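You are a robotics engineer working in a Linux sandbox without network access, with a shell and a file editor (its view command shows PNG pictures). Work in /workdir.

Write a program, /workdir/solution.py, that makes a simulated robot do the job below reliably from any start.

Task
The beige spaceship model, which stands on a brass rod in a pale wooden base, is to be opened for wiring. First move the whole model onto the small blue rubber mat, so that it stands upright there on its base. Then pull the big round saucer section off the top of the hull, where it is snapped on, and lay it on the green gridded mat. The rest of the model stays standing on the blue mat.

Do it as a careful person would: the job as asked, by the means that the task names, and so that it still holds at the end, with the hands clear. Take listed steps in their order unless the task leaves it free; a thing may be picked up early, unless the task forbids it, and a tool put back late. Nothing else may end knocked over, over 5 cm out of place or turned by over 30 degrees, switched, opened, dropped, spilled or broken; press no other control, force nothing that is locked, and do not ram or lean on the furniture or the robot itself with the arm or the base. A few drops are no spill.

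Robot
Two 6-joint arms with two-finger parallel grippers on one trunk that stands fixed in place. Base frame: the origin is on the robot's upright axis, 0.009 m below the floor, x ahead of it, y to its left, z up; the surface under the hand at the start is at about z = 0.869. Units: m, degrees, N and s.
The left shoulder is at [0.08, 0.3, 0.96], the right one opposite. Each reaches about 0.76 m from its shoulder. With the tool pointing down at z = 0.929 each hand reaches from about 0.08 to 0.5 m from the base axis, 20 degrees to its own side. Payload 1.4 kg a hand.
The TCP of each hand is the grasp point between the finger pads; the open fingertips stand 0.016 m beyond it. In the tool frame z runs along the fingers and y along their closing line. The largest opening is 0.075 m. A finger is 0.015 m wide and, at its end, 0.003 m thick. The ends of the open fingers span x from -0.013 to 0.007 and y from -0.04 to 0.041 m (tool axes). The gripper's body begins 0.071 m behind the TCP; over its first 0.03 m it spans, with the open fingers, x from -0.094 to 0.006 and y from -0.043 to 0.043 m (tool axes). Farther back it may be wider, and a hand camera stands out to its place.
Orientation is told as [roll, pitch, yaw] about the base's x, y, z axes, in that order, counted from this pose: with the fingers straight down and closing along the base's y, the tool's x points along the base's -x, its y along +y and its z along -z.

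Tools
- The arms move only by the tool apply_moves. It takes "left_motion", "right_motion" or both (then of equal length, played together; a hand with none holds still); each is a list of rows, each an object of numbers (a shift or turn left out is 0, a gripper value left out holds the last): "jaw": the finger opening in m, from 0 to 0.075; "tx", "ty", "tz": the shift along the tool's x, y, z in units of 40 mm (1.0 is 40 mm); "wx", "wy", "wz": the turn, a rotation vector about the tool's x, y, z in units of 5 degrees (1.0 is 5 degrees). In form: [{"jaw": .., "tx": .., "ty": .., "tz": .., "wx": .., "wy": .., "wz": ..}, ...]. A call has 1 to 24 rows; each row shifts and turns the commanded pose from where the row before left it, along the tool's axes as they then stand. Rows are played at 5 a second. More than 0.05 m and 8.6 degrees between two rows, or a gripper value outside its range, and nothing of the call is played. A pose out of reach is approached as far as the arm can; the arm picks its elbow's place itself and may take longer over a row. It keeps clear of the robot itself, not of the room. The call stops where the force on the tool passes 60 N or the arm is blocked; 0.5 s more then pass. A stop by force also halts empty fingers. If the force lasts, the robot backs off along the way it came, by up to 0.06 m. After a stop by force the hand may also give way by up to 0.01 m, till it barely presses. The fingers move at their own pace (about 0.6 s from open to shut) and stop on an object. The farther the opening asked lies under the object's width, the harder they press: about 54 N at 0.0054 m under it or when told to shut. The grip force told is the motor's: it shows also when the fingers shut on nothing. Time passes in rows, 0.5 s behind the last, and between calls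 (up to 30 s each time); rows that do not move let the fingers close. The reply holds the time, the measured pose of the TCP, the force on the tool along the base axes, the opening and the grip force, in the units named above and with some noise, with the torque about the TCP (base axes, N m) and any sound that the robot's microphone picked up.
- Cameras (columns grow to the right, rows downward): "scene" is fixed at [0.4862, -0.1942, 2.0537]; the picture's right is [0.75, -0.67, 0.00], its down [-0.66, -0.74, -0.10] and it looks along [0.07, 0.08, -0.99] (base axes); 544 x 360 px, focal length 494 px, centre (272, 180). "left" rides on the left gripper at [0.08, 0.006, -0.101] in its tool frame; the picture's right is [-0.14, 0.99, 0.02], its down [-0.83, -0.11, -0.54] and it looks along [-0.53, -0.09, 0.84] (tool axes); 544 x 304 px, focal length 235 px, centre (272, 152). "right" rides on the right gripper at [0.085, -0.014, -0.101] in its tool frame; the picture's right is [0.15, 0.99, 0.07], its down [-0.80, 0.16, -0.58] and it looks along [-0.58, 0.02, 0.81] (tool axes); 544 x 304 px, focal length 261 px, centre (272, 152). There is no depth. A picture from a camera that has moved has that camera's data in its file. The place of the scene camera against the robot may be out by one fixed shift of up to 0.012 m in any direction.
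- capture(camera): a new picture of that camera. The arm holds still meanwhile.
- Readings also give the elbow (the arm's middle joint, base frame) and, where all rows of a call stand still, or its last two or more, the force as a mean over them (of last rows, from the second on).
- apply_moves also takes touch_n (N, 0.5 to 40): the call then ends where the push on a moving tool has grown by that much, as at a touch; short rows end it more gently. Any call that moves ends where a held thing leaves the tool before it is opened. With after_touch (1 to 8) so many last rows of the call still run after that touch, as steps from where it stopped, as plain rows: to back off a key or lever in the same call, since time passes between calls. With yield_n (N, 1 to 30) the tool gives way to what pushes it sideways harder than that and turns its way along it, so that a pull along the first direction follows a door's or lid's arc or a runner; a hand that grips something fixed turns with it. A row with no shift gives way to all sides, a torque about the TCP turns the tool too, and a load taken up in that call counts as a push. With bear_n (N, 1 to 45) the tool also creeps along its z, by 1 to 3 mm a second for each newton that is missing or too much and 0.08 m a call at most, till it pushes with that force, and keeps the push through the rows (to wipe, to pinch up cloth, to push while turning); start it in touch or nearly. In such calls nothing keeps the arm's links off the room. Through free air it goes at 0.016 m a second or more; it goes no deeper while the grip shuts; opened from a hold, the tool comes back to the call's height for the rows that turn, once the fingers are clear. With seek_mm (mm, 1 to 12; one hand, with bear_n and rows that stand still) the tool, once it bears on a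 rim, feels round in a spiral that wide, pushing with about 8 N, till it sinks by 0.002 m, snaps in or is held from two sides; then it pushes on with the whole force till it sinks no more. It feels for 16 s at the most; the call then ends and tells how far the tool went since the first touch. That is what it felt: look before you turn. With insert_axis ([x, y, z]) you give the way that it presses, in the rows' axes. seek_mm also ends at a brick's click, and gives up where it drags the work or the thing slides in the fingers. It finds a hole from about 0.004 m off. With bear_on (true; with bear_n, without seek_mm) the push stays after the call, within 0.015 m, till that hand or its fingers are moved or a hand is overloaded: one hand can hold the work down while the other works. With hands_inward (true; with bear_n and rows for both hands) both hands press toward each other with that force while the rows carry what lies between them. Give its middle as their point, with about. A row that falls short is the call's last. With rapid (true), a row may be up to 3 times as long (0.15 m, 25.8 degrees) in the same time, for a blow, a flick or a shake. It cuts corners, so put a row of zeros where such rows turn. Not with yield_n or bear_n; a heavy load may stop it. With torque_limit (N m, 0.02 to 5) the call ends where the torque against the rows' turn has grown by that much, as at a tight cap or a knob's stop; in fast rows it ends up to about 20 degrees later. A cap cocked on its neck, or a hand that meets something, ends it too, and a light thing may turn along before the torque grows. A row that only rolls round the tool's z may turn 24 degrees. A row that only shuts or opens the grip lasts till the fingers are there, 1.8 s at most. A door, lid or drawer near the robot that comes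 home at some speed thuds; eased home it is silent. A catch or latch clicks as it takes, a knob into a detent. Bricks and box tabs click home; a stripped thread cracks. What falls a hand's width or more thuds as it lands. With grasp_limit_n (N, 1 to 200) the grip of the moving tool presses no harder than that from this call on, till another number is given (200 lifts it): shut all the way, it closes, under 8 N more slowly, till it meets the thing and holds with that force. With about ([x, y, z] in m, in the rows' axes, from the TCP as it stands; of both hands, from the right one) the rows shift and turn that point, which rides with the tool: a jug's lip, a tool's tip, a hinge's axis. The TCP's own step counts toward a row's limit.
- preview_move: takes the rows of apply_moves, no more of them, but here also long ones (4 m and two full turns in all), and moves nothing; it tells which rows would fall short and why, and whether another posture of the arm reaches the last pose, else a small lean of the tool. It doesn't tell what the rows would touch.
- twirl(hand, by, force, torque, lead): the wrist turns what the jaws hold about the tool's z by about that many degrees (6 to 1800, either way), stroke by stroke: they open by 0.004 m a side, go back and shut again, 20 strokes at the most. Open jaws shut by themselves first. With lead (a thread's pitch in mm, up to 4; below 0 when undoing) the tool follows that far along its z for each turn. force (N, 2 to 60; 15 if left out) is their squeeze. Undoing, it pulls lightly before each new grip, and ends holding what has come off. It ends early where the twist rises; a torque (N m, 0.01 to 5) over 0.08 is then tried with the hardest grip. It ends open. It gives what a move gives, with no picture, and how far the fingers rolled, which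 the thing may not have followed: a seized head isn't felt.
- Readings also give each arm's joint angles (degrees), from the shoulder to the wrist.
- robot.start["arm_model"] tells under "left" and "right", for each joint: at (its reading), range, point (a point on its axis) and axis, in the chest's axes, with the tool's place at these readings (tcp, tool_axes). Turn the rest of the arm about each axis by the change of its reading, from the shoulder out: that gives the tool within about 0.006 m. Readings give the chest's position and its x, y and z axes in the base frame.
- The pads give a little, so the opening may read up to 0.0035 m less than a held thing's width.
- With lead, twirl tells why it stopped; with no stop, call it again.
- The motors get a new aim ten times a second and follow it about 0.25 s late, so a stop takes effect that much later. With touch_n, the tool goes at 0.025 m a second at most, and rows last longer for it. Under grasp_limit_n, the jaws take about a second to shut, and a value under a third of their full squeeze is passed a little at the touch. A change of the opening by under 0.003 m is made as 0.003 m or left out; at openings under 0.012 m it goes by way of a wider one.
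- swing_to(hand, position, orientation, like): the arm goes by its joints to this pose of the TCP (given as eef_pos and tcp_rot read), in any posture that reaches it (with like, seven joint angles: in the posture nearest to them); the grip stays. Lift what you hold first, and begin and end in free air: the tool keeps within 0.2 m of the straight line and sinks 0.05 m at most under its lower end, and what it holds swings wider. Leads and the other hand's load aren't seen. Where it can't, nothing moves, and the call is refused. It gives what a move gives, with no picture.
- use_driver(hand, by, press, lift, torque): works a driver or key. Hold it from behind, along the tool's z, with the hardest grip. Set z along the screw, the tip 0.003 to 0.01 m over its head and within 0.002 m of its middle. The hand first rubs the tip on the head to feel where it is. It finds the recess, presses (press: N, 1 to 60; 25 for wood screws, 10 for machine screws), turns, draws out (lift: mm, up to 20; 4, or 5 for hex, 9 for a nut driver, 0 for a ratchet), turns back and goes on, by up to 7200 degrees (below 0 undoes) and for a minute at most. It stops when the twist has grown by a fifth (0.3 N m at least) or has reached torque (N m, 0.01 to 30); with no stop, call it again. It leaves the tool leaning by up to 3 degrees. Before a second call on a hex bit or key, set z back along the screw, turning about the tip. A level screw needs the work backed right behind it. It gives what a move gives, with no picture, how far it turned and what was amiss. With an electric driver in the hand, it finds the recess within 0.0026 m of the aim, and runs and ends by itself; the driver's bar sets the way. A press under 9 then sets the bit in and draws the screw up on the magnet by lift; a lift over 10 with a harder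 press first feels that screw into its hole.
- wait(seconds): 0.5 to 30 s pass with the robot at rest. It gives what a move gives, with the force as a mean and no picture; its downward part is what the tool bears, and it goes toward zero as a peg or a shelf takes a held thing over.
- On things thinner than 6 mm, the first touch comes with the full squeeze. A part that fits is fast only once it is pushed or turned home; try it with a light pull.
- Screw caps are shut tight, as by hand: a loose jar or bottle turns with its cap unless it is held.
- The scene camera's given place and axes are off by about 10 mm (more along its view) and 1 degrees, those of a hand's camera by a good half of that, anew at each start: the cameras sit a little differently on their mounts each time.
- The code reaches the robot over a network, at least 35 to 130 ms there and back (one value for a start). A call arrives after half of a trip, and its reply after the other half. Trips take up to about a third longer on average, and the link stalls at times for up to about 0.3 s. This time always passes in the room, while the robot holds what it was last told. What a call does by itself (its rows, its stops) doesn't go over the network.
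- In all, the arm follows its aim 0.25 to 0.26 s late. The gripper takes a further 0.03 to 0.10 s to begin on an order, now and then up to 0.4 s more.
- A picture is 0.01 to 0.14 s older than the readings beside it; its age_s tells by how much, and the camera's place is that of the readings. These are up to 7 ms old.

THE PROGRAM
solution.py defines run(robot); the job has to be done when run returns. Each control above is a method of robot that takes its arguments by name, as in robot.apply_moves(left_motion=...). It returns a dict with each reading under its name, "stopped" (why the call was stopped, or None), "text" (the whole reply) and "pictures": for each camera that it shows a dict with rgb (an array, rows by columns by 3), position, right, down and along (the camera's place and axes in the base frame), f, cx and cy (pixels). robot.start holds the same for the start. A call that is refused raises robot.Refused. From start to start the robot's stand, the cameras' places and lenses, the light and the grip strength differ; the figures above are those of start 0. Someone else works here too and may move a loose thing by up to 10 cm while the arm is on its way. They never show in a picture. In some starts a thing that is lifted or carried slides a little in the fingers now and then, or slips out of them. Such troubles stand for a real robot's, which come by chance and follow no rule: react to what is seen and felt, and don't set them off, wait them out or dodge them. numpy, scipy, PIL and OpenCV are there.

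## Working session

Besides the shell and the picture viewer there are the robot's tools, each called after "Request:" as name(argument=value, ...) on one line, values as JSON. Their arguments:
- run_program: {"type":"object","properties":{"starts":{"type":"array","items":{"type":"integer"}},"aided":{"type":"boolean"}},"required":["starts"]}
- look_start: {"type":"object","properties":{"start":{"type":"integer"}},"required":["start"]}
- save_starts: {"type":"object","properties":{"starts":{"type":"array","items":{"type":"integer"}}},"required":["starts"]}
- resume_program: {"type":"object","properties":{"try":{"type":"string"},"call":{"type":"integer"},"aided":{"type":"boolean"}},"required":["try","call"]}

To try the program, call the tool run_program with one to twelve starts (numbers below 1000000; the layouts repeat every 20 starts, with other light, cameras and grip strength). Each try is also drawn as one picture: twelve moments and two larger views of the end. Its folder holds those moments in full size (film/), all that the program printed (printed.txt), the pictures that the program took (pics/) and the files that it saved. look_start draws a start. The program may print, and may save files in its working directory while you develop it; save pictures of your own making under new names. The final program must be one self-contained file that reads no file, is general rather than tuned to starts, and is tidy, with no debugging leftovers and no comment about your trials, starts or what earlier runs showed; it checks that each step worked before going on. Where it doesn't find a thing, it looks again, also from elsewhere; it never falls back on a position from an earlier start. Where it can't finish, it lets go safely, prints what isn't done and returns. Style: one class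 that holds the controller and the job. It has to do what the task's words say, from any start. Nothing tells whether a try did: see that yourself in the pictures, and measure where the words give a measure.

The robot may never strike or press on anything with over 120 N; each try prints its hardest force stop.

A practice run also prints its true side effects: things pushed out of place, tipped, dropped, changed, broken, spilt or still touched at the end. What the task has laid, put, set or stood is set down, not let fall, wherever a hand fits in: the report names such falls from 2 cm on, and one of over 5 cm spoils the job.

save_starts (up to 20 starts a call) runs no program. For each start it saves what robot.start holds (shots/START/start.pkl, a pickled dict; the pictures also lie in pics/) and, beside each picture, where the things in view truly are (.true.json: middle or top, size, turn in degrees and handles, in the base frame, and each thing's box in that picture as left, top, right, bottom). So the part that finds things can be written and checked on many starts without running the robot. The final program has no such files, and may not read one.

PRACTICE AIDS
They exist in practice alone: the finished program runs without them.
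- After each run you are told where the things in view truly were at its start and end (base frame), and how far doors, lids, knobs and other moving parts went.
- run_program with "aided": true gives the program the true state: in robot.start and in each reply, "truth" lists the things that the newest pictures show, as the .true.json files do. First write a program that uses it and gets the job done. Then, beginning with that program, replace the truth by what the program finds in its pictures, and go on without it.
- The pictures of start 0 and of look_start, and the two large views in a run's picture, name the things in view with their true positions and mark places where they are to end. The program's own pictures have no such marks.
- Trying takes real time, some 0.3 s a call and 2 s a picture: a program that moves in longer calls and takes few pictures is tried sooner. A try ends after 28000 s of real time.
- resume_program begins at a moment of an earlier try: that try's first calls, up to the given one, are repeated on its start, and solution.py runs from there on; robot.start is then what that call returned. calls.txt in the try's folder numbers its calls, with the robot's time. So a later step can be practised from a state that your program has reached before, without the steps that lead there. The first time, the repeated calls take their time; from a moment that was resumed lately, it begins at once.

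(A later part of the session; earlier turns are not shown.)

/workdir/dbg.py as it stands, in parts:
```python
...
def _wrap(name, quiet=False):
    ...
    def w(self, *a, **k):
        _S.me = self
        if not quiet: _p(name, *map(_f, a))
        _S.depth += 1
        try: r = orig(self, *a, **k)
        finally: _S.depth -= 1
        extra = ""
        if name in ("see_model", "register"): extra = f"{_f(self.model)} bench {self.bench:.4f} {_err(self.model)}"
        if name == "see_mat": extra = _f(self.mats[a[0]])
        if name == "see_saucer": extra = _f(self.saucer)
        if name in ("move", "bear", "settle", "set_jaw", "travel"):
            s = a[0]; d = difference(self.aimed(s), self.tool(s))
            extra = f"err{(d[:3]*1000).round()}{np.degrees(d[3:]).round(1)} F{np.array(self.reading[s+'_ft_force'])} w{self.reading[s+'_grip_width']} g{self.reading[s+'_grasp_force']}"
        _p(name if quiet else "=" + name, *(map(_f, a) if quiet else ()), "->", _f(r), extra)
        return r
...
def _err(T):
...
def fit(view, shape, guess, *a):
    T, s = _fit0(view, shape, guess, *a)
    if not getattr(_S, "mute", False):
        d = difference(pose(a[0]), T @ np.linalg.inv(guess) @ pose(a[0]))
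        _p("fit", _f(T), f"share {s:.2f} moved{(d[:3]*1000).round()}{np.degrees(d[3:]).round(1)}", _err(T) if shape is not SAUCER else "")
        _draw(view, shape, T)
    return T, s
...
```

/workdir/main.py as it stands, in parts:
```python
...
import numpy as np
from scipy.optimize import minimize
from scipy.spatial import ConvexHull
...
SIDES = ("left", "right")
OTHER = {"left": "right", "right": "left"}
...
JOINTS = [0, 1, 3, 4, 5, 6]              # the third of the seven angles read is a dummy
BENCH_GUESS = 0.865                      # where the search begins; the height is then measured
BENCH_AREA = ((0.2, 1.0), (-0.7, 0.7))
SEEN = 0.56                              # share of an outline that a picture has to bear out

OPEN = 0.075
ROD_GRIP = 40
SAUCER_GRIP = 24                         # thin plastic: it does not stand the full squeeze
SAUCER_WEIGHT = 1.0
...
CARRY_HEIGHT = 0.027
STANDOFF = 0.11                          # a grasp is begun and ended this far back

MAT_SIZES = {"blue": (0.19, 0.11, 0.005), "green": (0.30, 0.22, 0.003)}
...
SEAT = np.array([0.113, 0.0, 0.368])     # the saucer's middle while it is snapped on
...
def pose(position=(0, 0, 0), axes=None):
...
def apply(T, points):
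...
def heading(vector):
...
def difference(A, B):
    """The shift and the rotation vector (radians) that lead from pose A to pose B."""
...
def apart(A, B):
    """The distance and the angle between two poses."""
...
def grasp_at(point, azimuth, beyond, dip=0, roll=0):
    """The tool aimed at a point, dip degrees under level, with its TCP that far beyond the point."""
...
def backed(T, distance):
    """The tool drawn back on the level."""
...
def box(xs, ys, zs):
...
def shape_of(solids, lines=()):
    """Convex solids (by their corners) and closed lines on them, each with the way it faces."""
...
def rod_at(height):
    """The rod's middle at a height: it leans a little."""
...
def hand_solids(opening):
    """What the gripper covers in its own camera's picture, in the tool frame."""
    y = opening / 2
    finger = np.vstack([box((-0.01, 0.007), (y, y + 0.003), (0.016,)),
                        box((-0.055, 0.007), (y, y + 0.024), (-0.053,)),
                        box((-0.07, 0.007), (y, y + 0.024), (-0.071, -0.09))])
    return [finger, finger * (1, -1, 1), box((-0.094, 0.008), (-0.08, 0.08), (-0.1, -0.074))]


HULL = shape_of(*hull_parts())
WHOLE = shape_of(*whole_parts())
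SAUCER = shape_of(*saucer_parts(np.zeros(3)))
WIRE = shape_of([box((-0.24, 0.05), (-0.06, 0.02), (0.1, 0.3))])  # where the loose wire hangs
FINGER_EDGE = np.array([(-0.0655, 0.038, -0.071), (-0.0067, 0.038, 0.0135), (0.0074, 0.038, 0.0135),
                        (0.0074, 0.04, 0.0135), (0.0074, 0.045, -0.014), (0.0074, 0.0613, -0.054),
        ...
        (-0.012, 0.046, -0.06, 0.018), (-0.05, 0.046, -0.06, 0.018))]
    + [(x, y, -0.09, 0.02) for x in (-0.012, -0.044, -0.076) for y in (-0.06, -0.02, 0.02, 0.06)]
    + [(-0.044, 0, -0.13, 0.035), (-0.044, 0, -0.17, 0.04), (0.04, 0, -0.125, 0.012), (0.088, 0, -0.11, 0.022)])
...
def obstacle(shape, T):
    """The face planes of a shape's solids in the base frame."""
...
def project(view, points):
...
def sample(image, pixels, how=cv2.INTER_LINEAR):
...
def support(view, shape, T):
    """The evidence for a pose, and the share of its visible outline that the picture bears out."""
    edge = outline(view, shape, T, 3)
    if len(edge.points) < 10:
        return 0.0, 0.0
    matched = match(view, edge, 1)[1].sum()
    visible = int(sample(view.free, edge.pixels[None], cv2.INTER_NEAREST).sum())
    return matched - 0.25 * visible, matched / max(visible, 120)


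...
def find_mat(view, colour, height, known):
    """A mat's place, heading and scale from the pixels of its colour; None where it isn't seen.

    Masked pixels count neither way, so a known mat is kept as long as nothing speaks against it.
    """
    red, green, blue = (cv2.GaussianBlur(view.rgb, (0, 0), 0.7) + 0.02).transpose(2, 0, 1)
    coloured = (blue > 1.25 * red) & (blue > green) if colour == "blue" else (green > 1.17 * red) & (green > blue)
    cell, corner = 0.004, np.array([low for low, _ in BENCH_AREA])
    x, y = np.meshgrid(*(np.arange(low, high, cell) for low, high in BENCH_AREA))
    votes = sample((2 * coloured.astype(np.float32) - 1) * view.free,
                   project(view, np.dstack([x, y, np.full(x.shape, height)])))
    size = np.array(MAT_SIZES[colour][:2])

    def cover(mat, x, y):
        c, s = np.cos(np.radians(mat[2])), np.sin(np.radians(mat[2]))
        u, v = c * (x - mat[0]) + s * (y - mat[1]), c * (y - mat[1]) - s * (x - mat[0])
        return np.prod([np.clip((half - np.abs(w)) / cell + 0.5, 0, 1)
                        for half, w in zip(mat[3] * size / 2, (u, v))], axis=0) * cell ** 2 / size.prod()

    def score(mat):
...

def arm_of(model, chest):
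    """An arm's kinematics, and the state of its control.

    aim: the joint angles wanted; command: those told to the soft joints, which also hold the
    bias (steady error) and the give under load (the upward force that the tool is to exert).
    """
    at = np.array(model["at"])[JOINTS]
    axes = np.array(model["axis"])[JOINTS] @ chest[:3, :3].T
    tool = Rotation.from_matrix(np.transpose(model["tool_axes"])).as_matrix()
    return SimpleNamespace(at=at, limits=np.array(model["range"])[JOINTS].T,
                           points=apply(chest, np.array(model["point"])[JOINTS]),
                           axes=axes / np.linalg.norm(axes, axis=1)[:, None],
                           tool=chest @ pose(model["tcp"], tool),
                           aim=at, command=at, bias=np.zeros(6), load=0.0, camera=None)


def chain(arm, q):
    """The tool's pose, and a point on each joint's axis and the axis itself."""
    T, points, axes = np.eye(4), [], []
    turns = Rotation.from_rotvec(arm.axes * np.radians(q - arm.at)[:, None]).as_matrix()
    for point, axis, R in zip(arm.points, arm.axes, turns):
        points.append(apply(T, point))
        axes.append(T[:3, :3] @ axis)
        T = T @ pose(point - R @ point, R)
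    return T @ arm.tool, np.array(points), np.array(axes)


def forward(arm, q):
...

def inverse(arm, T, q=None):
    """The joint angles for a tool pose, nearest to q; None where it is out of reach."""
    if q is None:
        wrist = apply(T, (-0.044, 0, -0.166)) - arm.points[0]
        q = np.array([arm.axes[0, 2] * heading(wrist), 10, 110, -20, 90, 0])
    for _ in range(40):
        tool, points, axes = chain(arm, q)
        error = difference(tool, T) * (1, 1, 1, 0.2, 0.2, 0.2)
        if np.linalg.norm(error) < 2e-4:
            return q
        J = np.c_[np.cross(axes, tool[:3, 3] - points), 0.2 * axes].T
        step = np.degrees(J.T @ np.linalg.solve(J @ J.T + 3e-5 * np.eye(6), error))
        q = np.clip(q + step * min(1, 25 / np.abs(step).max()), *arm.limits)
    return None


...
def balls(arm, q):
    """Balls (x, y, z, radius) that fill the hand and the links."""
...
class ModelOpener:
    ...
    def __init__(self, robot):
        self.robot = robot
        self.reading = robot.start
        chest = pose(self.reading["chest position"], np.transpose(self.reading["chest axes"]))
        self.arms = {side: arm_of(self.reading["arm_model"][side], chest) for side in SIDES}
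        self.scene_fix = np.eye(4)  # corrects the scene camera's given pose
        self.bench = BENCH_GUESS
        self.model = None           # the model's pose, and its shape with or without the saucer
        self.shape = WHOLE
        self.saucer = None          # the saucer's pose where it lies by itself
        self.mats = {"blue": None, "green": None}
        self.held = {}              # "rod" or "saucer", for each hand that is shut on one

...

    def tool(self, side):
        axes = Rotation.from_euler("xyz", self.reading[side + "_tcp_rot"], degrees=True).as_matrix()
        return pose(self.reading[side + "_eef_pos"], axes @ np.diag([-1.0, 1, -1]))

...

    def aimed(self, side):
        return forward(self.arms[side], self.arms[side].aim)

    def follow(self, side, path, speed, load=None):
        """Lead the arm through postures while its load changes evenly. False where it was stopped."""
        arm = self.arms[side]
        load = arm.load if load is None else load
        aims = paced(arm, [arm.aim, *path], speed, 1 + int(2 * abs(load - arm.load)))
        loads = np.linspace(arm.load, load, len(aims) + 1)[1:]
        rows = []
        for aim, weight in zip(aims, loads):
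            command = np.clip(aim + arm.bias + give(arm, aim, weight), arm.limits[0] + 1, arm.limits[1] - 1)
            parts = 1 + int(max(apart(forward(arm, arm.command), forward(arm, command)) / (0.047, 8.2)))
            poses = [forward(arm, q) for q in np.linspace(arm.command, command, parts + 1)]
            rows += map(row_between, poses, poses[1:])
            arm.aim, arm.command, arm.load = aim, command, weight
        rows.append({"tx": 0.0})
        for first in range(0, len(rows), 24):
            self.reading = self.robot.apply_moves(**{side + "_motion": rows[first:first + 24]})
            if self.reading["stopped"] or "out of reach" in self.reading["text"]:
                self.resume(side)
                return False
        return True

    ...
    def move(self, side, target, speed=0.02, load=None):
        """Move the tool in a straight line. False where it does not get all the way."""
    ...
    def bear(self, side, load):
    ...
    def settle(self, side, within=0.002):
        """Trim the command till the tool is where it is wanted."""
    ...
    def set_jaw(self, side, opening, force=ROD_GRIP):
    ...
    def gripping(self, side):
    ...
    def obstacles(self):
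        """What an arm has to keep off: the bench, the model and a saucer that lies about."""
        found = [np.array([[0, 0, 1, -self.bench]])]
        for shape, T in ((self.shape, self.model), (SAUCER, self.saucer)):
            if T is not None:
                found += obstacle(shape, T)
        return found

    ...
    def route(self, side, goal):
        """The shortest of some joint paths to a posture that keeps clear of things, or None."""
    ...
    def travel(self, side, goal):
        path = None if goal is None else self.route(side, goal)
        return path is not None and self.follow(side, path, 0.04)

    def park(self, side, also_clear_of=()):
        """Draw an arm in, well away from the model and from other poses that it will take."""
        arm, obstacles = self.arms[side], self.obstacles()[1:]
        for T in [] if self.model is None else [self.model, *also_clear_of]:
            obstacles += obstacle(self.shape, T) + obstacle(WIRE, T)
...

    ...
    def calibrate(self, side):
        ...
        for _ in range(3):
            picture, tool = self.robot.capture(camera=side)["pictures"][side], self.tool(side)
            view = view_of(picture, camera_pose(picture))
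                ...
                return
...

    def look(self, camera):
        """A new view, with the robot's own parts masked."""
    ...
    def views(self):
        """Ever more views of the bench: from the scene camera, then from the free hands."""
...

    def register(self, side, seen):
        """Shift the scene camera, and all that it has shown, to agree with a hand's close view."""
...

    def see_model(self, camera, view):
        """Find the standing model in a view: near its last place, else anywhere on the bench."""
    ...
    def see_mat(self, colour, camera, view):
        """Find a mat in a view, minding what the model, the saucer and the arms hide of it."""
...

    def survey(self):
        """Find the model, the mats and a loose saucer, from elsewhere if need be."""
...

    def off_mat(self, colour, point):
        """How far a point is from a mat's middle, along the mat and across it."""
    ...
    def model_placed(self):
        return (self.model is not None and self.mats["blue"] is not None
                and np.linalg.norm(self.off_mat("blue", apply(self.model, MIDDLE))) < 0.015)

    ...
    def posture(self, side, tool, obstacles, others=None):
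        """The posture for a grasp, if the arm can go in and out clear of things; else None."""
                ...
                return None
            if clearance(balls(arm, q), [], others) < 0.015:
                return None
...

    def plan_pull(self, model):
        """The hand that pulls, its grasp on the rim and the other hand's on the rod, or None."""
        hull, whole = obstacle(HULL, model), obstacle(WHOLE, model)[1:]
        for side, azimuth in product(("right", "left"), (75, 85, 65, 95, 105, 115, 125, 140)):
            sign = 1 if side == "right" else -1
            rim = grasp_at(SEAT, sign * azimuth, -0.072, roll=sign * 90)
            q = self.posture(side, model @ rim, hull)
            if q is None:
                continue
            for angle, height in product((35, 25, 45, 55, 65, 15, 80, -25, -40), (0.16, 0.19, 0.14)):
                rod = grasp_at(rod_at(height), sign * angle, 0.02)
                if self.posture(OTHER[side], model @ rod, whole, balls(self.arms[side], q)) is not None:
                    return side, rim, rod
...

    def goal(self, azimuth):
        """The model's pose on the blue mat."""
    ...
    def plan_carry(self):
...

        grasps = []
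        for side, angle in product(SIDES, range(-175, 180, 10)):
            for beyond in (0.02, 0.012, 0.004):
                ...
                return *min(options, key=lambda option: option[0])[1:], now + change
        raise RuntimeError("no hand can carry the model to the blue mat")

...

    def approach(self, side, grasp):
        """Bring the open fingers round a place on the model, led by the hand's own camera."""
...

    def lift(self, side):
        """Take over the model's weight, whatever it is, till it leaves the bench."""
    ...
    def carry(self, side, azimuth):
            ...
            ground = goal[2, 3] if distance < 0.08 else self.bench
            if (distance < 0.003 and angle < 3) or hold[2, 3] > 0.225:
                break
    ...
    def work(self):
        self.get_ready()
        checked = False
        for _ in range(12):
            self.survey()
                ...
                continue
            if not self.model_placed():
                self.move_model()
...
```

```bash
cd /workdir && cat > ed.py <<'E'
class Ed:
    def __init__(s,f='main.py'): s.f=f;s.s=open(f).read()
    def rep(s,a,b):
        assert s.s.count(a)==1,(s.s.count(a),a)
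        s.s=s.s.replace(a,b)
    def span(s,a,z,b):
        assert s.s.count(a)==1,(s.s.count(a),a)
        i=s.s.index(a);j=s.s.index(z,i+1);s.s=s.s[:i]+b+s.s[j:]
    def save(s): open(s.f,'w').write(s.s)
E
python3 - <<'E'
from ed import Ed
e=Ed()
e.rep('''OPEN = 0.075
''','''OPEN = 0.075
AJAR = 0.034                             # opened wider, the fingers' roots would hook the wire loop
''')
e.rep('''STANDOFF = 0.11                          # a grasp is begun and ended this far back
''','''STANDOFF = 0.12                          # a grasp is begun and ended this far back
ROD_HEIGHT = 0.202
ROD_ANGLES = (60, 65, 55, 70, 75, 50, 80, 85, 90)  # to the hull's axis: these lead through the loop
''')
e.span('WIRE = shape_of(','FINGER_EDGE =','''WIRE = shape_of([box((-0.118, 0.033), (-0.044, 0), (0.1, 0.3)), box((-0.215, -0.08), (-0.005, 0.005), (0.235, 0.3))])
''')
e.rep("for y in (-0.06, -0.02, 0.02, 0.06)]","for y in (-0.044, -0.015, 0.015, 0.044)]")
e.rep("box((-0.094, 0.008), (-0.08, 0.08), (-0.1, -0.074))","box((-0.094, 0.008), (-0.05, 0.05), (-0.1, -0.071))")
e.rep("max(visible, 120)","max(visible, 180)")
e.span('    red, green, blue = (cv2','    size = np.array(MAT','''    red, green, blue = np.log(cv2.GaussianBlur(view.rgb, (0, 0), 0.7) + 0.02).transpose(2, 0, 1)
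    margins = ((blue - red - 0.2, green - red - 0.05, blue - green) if colour == "blue"
               else (green - red - 0.02, green - blue - 0.04, 2 * green - red - blue - 0.2))
    cell, corner = 0.004, np.array([low for low, _ in BENCH_AREA])
    x, y = np.meshgrid(*(np.arange(low, high, cell) for low, high in BENCH_AREA))
    votes = sample(np.clip(np.min(margins, axis=0) / 0.05, -1, 1) * view.free,
                   project(view, np.dstack([x, y, np.full(x.shape, height)])))
''')
e.span('def arm_of(','def chain(','''def links_of(model, chest):
    """An arm's kinematics as its readings have them."""
    axes = np.array(model["axis"])[JOINTS] @ chest[:3, :3].T
    tool = Rotation.from_matrix(np.transpose(model["tool_axes"])).as_matrix()
    return SimpleNamespace(at=np.array(model["at"])[JOINTS], limits=np.array(model["range"])[JOINTS].T,
                           points=apply(chest, np.array(model["point"])[JOINTS]),
                           axes=axes / np.linalg.norm(axes, axis=1)[:, None], tool=chest @ pose(model["tcp"], tool))


def arm_of(model, chest):
    """An arm's kinematics, to be corrected by what its camera shows, and the state of its control.

    aim: the joint angles wanted; command: those told to the soft joints, which also hold the
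    bias (steady error) and the give under load (the upward force that the tool is to exert).
    """
    nominal = links_of(model, chest)
    return SimpleNamespace(**vars(nominal), nominal=nominal, camera=None,
                           aim=nominal.at, command=nominal.at, bias=np.zeros(6), load=0.0)


''')
e.rep('''def inverse(arm''','''def jacobian(arm, q):
    """The tool's pose, and its shift and turn for a radian of each joint."""
    tool, points, axes = chain(arm, q)
    return tool, np.c_[np.cross(axes, tool[:3, 3] - points), axes].T


def first_doubt(arm):
    """The covariance of an arm's errors: the zero of each joint (radians), and a shift of the whole.

    The tool's place is read best while it points down; its wrist joints are the least exact.
    """
    spread = np.diag(np.r_[np.radians([0.8, 0.7, 0.7, 3, 3, 3]), 0.007, 0.007, 0.007])
    spread[6:, :6] = -jacobian(arm, np.array([0, 15, 108, 57, 90, 0]))[1][:3] @ spread[:6, :6]
    return spread @ spread.T


def inverse(arm''')
e.rep('''        tool, points, axes = chain(arm, q)
        error = difference(tool, T) * (1, 1, 1, 0.2, 0.2, 0.2)
''','''        tool, J = jacobian(arm, q)
        error, J = weights * difference(tool, T), weights[:, None] * J
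''')
e.rep('''        J = np.c_[np.cross(axes, tool[:3, 3] - points), 0.2 * axes].T
''','')
e.rep('''    for _ in range(40):
''','''    weights = np.array([1, 1, 1, 0.2, 0.2, 0.2])
    for _ in range(40):
''')
e.rep('''    tool, points, axes = chain(arm, q)
    return np.degrees(np.cross(axes, tool[:3, 3] - points)[:, 2] * load / (80, 80, 80, 10, 10, 10))''','''    return np.degrees(jacobian(arm, q)[1][2] * load / (80, 80, 80, 10, 10, 10))''')
e.rep("from scipy.optimize import","from scipy.linalg import block_diag\nfrom scipy.optimize import")
e.rep('''        self.bench = BENCH_GUESS
''','''        self.doubt = block_diag(np.diag([0.02, 0.02, 0.007]) ** 2, *map(first_doubt, self.arms.values()))
        self.bench = BENCH_GUESS
''')
e.rep("BENCH_GUESS = 0.865 ","BENCH_GUESS = 0.862 ")
e.span('    def tool(self','    def aimed(','''    def read_tool(self, side):
        axes = Rotation.from_euler("xyz", self.reading[side + "_tcp_rot"], degrees=True).as_matrix()
        return pose(self.reading[side + "_eef_pos"], axes @ np.diag([-1.0, 1, -1]))

    def joints(self, side):
        read = np.array(self.reading[side + "_joint angles"])[JOINTS]
        exact = inverse(self.arms[side].nominal, self.read_tool(side), read)
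        return read if exact is None else exact

    def tool(self, side):
        return forward(self.arms[side], self.joints(side))

''')
e.rep("poses = [forward(arm, q) for q in np.linspace(arm.command","poses = [forward(arm.nominal, q) for q in np.linspace(arm.command")
e.rep('''        """What an arm has to keep off: the bench, the model and a saucer that lies about."""''','''        """What an arm has to keep off: the bench, the model, its wires and a saucer that lies about."""''')
e.rep('''        for shape, T in ((self.shape, self.model), (SAUCER, self.saucer)):
            if T''','''        for shape, T in ((self.shape, self.model), (WIRE, self.model), (SAUCER, self.saucer)):
            if T''')
e.rep('''        path = None if goal is None else self.route(side, goal)
''','''        path = None if goal is None else self.route(side, goal)
        self.arms[side].bias = np.zeros(6)
''')
e.rep('''        for T in [] if self.model is None else [self.model, *also_clear_of]:''','''        for T in also_clear_of:''')
e.rep('''["pictures"][side], self.tool(side)''','''["pictures"][side], self.read_tool(side)''')
e.span('    def register(','    def see_model(','''    def register(self, side):
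        """Find the model with a hand's camera, and correct that arm and the scene camera by it.

        A Kalman filter shares the mismatch out. Gives the tool's pose in the model's frame, or None.
        """
        arm, first = self.arms[side], 3 + 9 * SIDES.index(side)
        tool, J = jacobian(arm, self.joints(side))
        H = np.zeros((6, len(self.doubt)))
        H[:, :3], H[:, first:first + 9] = -np.eye(6, 3), np.c_[J, np.eye(6, 3)]
        self.doubt[first + 6:first + 9, first + 6:first + 9] += 0.002 ** 2 * np.eye(3)
        expected = H @ self.doubt @ H.T + np.diag([0.002, 0.002, 0.004, 0.016, 0.016, 0.016]) ** 2
        spread = np.sqrt(np.diag(expected))
        seen, share = fit(self.look(side), self.shape, self.model, tool[:3, 3],
                          spread[:3] + 0.002, np.degrees(spread[3:]))
        if share < SEEN:
            return None
        relative = np.linalg.inv(seen) @ tool
        gain = self.doubt @ H.T @ np.linalg.inv(expected)
        step = gain @ difference(tool, self.model @ relative)
        self.doubt -= gain @ H @ self.doubt
        zeros, shift = np.split(step[first:first + 9], [6])
        arm.at, arm.points, arm.tool = arm.at - np.degrees(zeros), arm.points + shift, pose(shift) @ arm.tool
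        self.scene_fix, self.model = pose(step[:3]) @ self.scene_fix, pose(step[:3]) @ self.model
        self.bench += step[2]
        for colour, mat in self.mats.items():
            if mat is not None:
                self.mats[colour] = mat + np.r_[step[:2], 0, 0]
        return relative

''')
e.span('    def survey(','    def off_mat(','''    def survey(self, needed):
        """Look for the model, the mats and a loose saucer; for those needed, also from elsewhere."""
        wanted = {"model": self.see_model}
        if self.shape is HULL:
            wanted["saucer"] = self.see_saucer
        wanted["blue mat"] = lambda *seen: self.see_mat("blue", *seen)
        wanted["green mat"] = lambda *seen: self.see_mat("green", *seen)
        for camera, view in self.views():
            wanted = {name: see for name, see in wanted.items() if not see(camera, view) and name in needed}
            if not wanted:
                return
        raise RuntimeError("no camera shows the " + " or the ".join(wanted))

    def look_closely(self, side):
        """Show a hand the whole model from a safe distance: the first readings may be out by centimetres."""
        arm = self.arms[side]
        for aside in (0, 20, -20):
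            rod = apply(self.model, rod_at(ROD_HEIGHT))
            outward = rod - arm.points[0]
            distance = max(0.22, np.linalg.norm(outward) - 0.6)
            if (self.travel(side, inverse(arm, grasp_at(rod, heading(outward) + aside, -distance, 18)))
                    and self.see_model("scene", self.look("scene")) and self.register(side) is not None):
                return
            self.survey(["model"])
        raise RuntimeError(f"the {side} camera does not show the model")

''')
e.rep('''MIDDLE))) < 0.015)''','''MIDDLE))) < 0.019)''')
e.span('    def plan_pull(','    def goal(','''    def plan_pull(self, model):
        """The hand that pulls, its grasp on the rim and the other hand's on the rod, or None."""
        hull, whole = obstacle(HULL, model), obstacle(WHOLE, model)[1:]
        for angle, side, azimuth in product(ROD_ANGLES, ("right", "left"), (80, 90, 70, 100, 110, 125, 140)):
            rim = grasp_at(SEAT, azimuth, -0.072, roll=90 if side == "right" else -90)
            rod = grasp_at(rod_at(ROD_HEIGHT), angle, 0.012)
            q = self.posture(side, model @ rim, hull)
            if q is not None and self.posture(OTHER[side], model @ rod, whole, balls(self.arms[side], q)) is not None:
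                return side, rim, rod
        return None

''')
e.rep("[], others) < 0.015:","[], others) < 0.025:")
e.span('        grasps = []\n','        raise RuntimeError("no hand can carry','''        def can_hold(side, rod, model):
            return self.posture(side, model @ rod, obstacle(self.shape, model)[1:]) is not None

        grasps = [(side, grasp_at(rod_at(ROD_HEIGHT), angle, beyond))
                  for angle, beyond, side in product(ROD_ANGLES, (0.014, 0.006), SIDES)]
        grasps = [grasp for grasp in grasps if can_hold(*grasp, self.model)]
        for change in sorted(range(-90, 91, 10), key=cost):
            goal = self.goal(now + change)
            for grasp in grasps:
                if can_hold(*grasp, goal) and (self.shape is HULL or self.plan_pull(goal)):
                    return *grasp, now + change
''')
e.span('    def approach(','    def lift(','''    def approach(self, side, grasp, opening):
        """Bring the fingers round a place on the model, led by the hand's own camera."""
        before = self.model
        if not self.travel(side, inverse(self.arms[side], backed(self.model @ grasp, STANDOFF))):
            return False
        if not self.held and (not self.see_model("scene", self.look("scene"))
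                              or np.any(apart(before, self.model) > (0.012, 4))):
            return False
        for distance in (STANDOFF, 0.05, 0, 0, 0, None):
            relative = self.register(side)
            if relative is None:
                break
            miss = np.abs(apply(np.linalg.inv(relative), grasp[:3, 3]))
            if np.all(miss < np.array([0.006, 0.0025, 0.005]) * (2 if distance is None else 1)):
                return True
            if distance == STANDOFF:
                self.set_jaw(side, opening)
            if distance is None or not self.move(side, backed(self.model @ grasp, distance), 0.012):
                break
            self.settle(side, 0.004 if distance else 0.002)
        self.move(side, backed(self.model @ grasp, STANDOFF), 0.015)
        self.set_jaw(side, OPEN)
        return False

    def take(self, side, grasp, what):
        """Grasp the rod or the saucer's rim, and check by the opening that it is held."""
        if not self.approach(side, grasp, AJAR if what == "rod" else OPEN):
            return False
        self.held[side] = what
        self.set_jaw(side, 0.0, ROD_GRIP if what == "rod" else SAUCER_GRIP)
        if self.gripping(side):
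            return True
        self.let_go(side)
        return False

    def withdraw(self, side):
        self.move(side, backed(self.aimed(side), STANDOFF), 0.015)

    def let_go(self, side):
        """Take the strain off a hand, open it and draw it back."""
        if self.arms[side].load:
            self.bear(side, 0.0)
        self.set_jaw(side, AJAR if self.held.pop(side) == "rod" else OPEN, SAUCER_GRIP)
        self.settle(side, 0.005)
        self.withdraw(side)
        self.set_jaw(side, OPEN)

''')
e.rep("or hold[2, 3] > 0.225:","or hold[2, 3] > ROD_HEIGHT + 0.025:")
e.span('        checked = False\n','            if not self.model_placed():','''        self.survey(["model"])
        far, near = sorted(SIDES, key=lambda side: -np.linalg.norm(self.model[:3, 3] - self.arms[side].points[0]))
        self.look_closely(far)
        self.park(far)
        self.look_closely(near)
        for _ in range(12):
            self.survey(["model", "saucer", "blue mat", "green mat"])
''')
e.save()
e=Ed('dbg.py')
e.rep('''        if name == "see_mat"''','''        if name == "register": A = self.arms[a[0]]; extra += f" dq{(A.nominal.at - A.at).round(1)} sh{((A.points - A.nominal.points)[0] * 1000).round()}"
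        if name == "see_mat"''')
e.rep('''_err(T) if shape is not SAUCER else "")''','''_err(T) if shape in (WHOLE, HULL) and len(view.rgb) == 360 else "")'''.replace("shape in (WHOLE, HULL)","(shape is WHOLE or shape is HULL)"))
e.save()
E
(OMP_NUM_THREADS=1 python3 off.py $(seq 0 19) > o1.txt 2>&1 & OMP_NUM_THREADS=1 python3 off.py $(seq 20 40) > o2.txt 2>&1; wait); cat o1.txt; grep -v '^  ' o2.txt
```

```text
0 True 4.8s [-10.  12.  -6.] -0.5 blue [-5.  1.] 0 -0.002 green [-6. -2.] -1 -0.001 
    right 70 40 [ 21.  60.  40. -10. 132.   0.] [ 41.  22. 103. -35. 111.   0.] right 80 [ 14.   4.  97. -11.  75.  90.] 60 0.202 [-34.  -8. 165. -38.  49.  70.] 0.2s
1 True 4.1s [-8. -9.  2.] -0.1 blue None green [-4. -1.] 0 -0.001 
    left 60 40 [  9.  47.  63. -21.  75.   0.] [  7.  -4. 133. -40. 113.   0.] right 80 [44. 40. 48.  3. 98. 90.] 60 0.202 [ 12.   7. 152. -44.  62.  78.] 0.2s
2 True 4.4s [ 6. -8.  6.] -0.2 blue [-3. -3.] -1 -0.01 green [-3.  9.] -1 -0.015 
    left 60 40 [ 17.  59.  43. -11.  78.  -0.] [ 20.   3. 126. -40. 120.  -0.] right 80 [37. 25. 70. -5. 96. 90.] 60 0.202 [ -2.   4. 155. -41.  53.  72.] 0.2s
3 True 4.1s [14.  5.  2.] -0.1 blue [-2.  4.] -1 -0.003 green None 
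    right 85 40 [ 16.  60.  40. -10. 110.   0.] [ 31.  23. 102. -35.  85.   0.] right 80 [ 10.  12.  88. -10.  70.  90.] 60 0.202 [-30.   3. 156. -42.  55.  73.] 0.3s
5 True 4.7s [  5. -28.   0.] -0.5 blue None green [-7. -1.] -1 -0.001 
    left 60 40 [12. 62. 36. -8. 73. -0.] [ 10.   5. 125. -40. 111.  -0.] right 80 [40. 40. 48.  3. 99. 90.] 60 0.202 [  8.   7. 153. -44.  62.  78.] 0.2s
6 True 4.7s [10. 15.  2.] 1.0 blue [-6. -3.] 1 -0.005 green [-4. -8.] 1 0.006 
    left 60 40 [ 17.  55.  49. -14.  77.   0.] [ 18.   1. 129. -40. 118.   0.] right 80 [39. 23. 73. -6. 99. 90.] 60 0.202 [ -3.  -1. 159. -39.  50.  70.] 0.2s
7 True 4.9s [11. 26.  6.] 1.0 blue [-6. -4.] 1 -0.007 green None 
    right 75 40 [ 17.  61.  39.  -9. 117.   0.] [ 31.  17. 109. -37.  91.   0.] right 80 [  6.  11.  89. -10.  61.  90.] 55 0.202 [-32.   4. 155. -42.  55.  74.] 0.7s
8 True 5.0s [-8. -4. -4.] -0.9 blue [-2.  4.] -1 -0.005 green None 
    right 60 40 [ 22.  62.  37.  -9. 145.  -0.] [ 43.  22. 103. -35. 126.  -0.] right 80 [ 13.   1. 101. -11.  76.  90.] 60 0.202 [-38. -10. 167. -36.  48.  69.] 0.2s
9 True 4.6s [42. 15. 10.] 0.7 blue None green [-1. -4.] 1 -0.01 
    left 60 30 [  9.  57.  46. -13.  70.   0.] [ -0.   2. 128. -40.  91.   0.] right 80 [ 49.  42.  43.   5. 117.  90.] 60 0.202 [ 13.  10. 149. -44.  63.  78.] 18.2s
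10 True 5.1s [18.  5.  6.] 0.3 blue [-5. -2.] 1 -0.005 green None 
    right 80 40 [ 24.  62.  36.  -8. 121.  -0.] [ 41.  25.  98. -34.  99.  -0.] right 80 [ 19.   9.  92. -11.  77.  90.] 60 0.202 [-26.  -4. 162. -39.  51.  71.] 0.2s
11 True 4.7s [10. -2. 10.] -0.5 blue [-1.  2.] -1 -0.001 green None 
    right 80 40 [ 19.  61.  38.  -9. 125.  -0.] [ 37.  27.  95. -33. 103.  -0.] right 80 [ 16.   9.  91. -10.  82.  90.] 60 0.202 [-30.  -5. 163. -39.  51.  71.] 0.2s
12 True 4.0s [ 4. 16. -4.] 0.1 blue [-4.  0.] 0 -0.002 green [-3. -3.] 0 0.003 
    right 65 40 [ 21.  61.  38.  -9. 141.   0.] [ 42.  24. 101. -34. 122.   0.] right 80 [ 14.   3.  98. -11.  79.  90.] 60 0.202 [-38.  -9. 165. -34.  45.  66.] 0.2s
13 True 5.2s [ 0. 12. 10.] 0.4 blue None green [-5. -1.] 0 0.003 
    left 60 40 [ 15.  46.  65. -22.  73.  -0.] [ 12.  -4. 134. -40. 110.   0.] right 80 [ 45.  26.  68.  -5. 106.  90.] 60 0.202 [  3.  -1. 159. -39.  50.  70.] 0.2s
14 True 4.4s [ 0.  8. -6.] 0.1 blue [-3.  2.] 0 -0.002 green [-6.  1.] 0 0.001 
    right 60 40 [ 23.  62.  36.  -8. 148.   0.] [ 45.  24. 100. -34. 130.  -0.] right 80 [ 16.   1. 100. -11.  81.  90.] 60 0.202 [-40. -13. 167. -31.  43.  64.] 0.2s
15 True 4.0s [ 4. 11.  4.] 0.4 blue [-2.  4.] 0 -0.006 green None 
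    right 60 40 [ 19.  60.  40. -10. 136.  -0.] [ 37.  15. 113. -38. 114.  -0.] right 80 [  4.   6.  95. -11.  61.  90.] 55 0.202 [-38.   0. 159. -41.  54.  73.] 0.6s
16 True 4.2s [-14.  -9.  -2.] -0.7 blue [-3.  3.] -1 -0.007 green None 
    right 65 40 [ 24.  61.  38.  -9. 143.  -0.] [ 45.  25.  99. -34. 124.  -0.] right 80 [ 17.   3.  98. -11.  82.  90.] 60 0.202 [-34. -12. 168. -35.  48.  69.] 0.2s
17 True 4.3s [12.  1.  4.] -0.4 blue [-3.  1.] 0 -0.002 green [-4. -3.] 0 0.002 
    right 75 40 [ 17.  62.  36.  -8. 128.   0.] [ 36.  25.  98. -34. 107.   0.] right 80 [ 12.   7.  94. -11.  79.  90.] 60 0.202 [-36.  -7. 165. -38.  50.  70.] 0.2s
18 True 4.5s [-8. -1.  8.] 0.9 blue [-5. -2.] 1 -0.004 green None 
    right 75 40 [ 21.  59.  42. -11. 130.   0.] [ 39.  24. 100. -34. 108.   0.] right 80 [ 16.   7.  94. -11.  80.  90.] 60 0.202 [-32.  -7. 164. -38.  50.  70.] 0.2s
19 True 5.0s [ -7. -14.   0.] 0.3 blue [-4.  1.] 0 -0.001 green None 
    right 65 40 [ 18.  60.  41. -11. 140.  -0.] [ 38.  22. 104. -35. 120.  -0.] right 80 [ 10.   3.  98. -11.  76.  90.] 60 0.202 [-39.  -9. 166. -37.  49.  70.] 0.3s
20 True 4.7s [13. 11. -6.] -0.2 blue [-6.  1.] 0 -0.005 green [-4. -4.] 0 -0.001 
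21 True 4.3s [16.  7.  2.] -0.1 blue None green [-5. -2.] 0 -0.001 
22 True 4.3s [10. -0.  6.] 0.5 blue [-5. -6.] 1 -0.012 green [-1. -2.] 1 -0.008 
23 True 4.8s [12. 14.  2.] 0.3 blue [-3.  1.] 0 -0.006 green None 
25 True 4.5s [13. 10.  0.] -0.3 blue None green [-5. -2.] 0 -0.001 
26 True 4.5s [ -3. -13.   2.] 0.5 blue [-5. -0.] 1 -0.006 green [-3. -3.] 1 -0.004 
27 True 4.8s [-11.  16.   6.] 1.0 blue [-6. -3.] 1 -0.001 green None 
28 True 4.3s [ -2. -15.  -4.] -0.3 blue [-3.  3.] 0 -0.006 green None 
29 True 4.1s [ 5. -4. 10.] 0.5 blue None green [-6. -2.] -1 -0.002 
30 True 4.5s [23. 17.  6.] -0.9 blue [-3.  1.] -2 -0.001 green None 
31 True 4.4s [-10.  -9.  10.] -0.6 blue [-2.  3.] -1 -0.003 green None 
32 True 5.0s [16. -8. -4.] -0.3 blue [-3.  1.] -1 -0.0 green [-5. -2.] 0 0.003 
33 True 4.8s [-3.  2. 10.] 0.7 blue None green [-4. -4.] 1 -0.001 
34 True 4.4s [34.  4. -6.] 1.3 blue [-6. -3.] 2 -0.002 green [-1. -5.] 1 -0.002 
35 True 4.9s [11. -5.  4.] 0.5 blue [-4.  1.] 1 -0.003 green None 
36 True 3.9s [ -7. -24.  -2.] -0.5 blue [-3.  3.] -1 -0.001 green None 
37 True 4.0s [-5. -2.  4.] -0.4 blue [-2.  3.] -1 -0.001 green None 
38 True 4.4s [5. 4. 8.] -0.2 blue [-2.  2.] 0 -0.003 green None 
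39 True 5.3s [39. -3.  0.] 0.2 blue [-3.  1.] 0 -0.002 green None Traceback (most recent call last):
RuntimeError: no hand can carry the model to the blue mat
```

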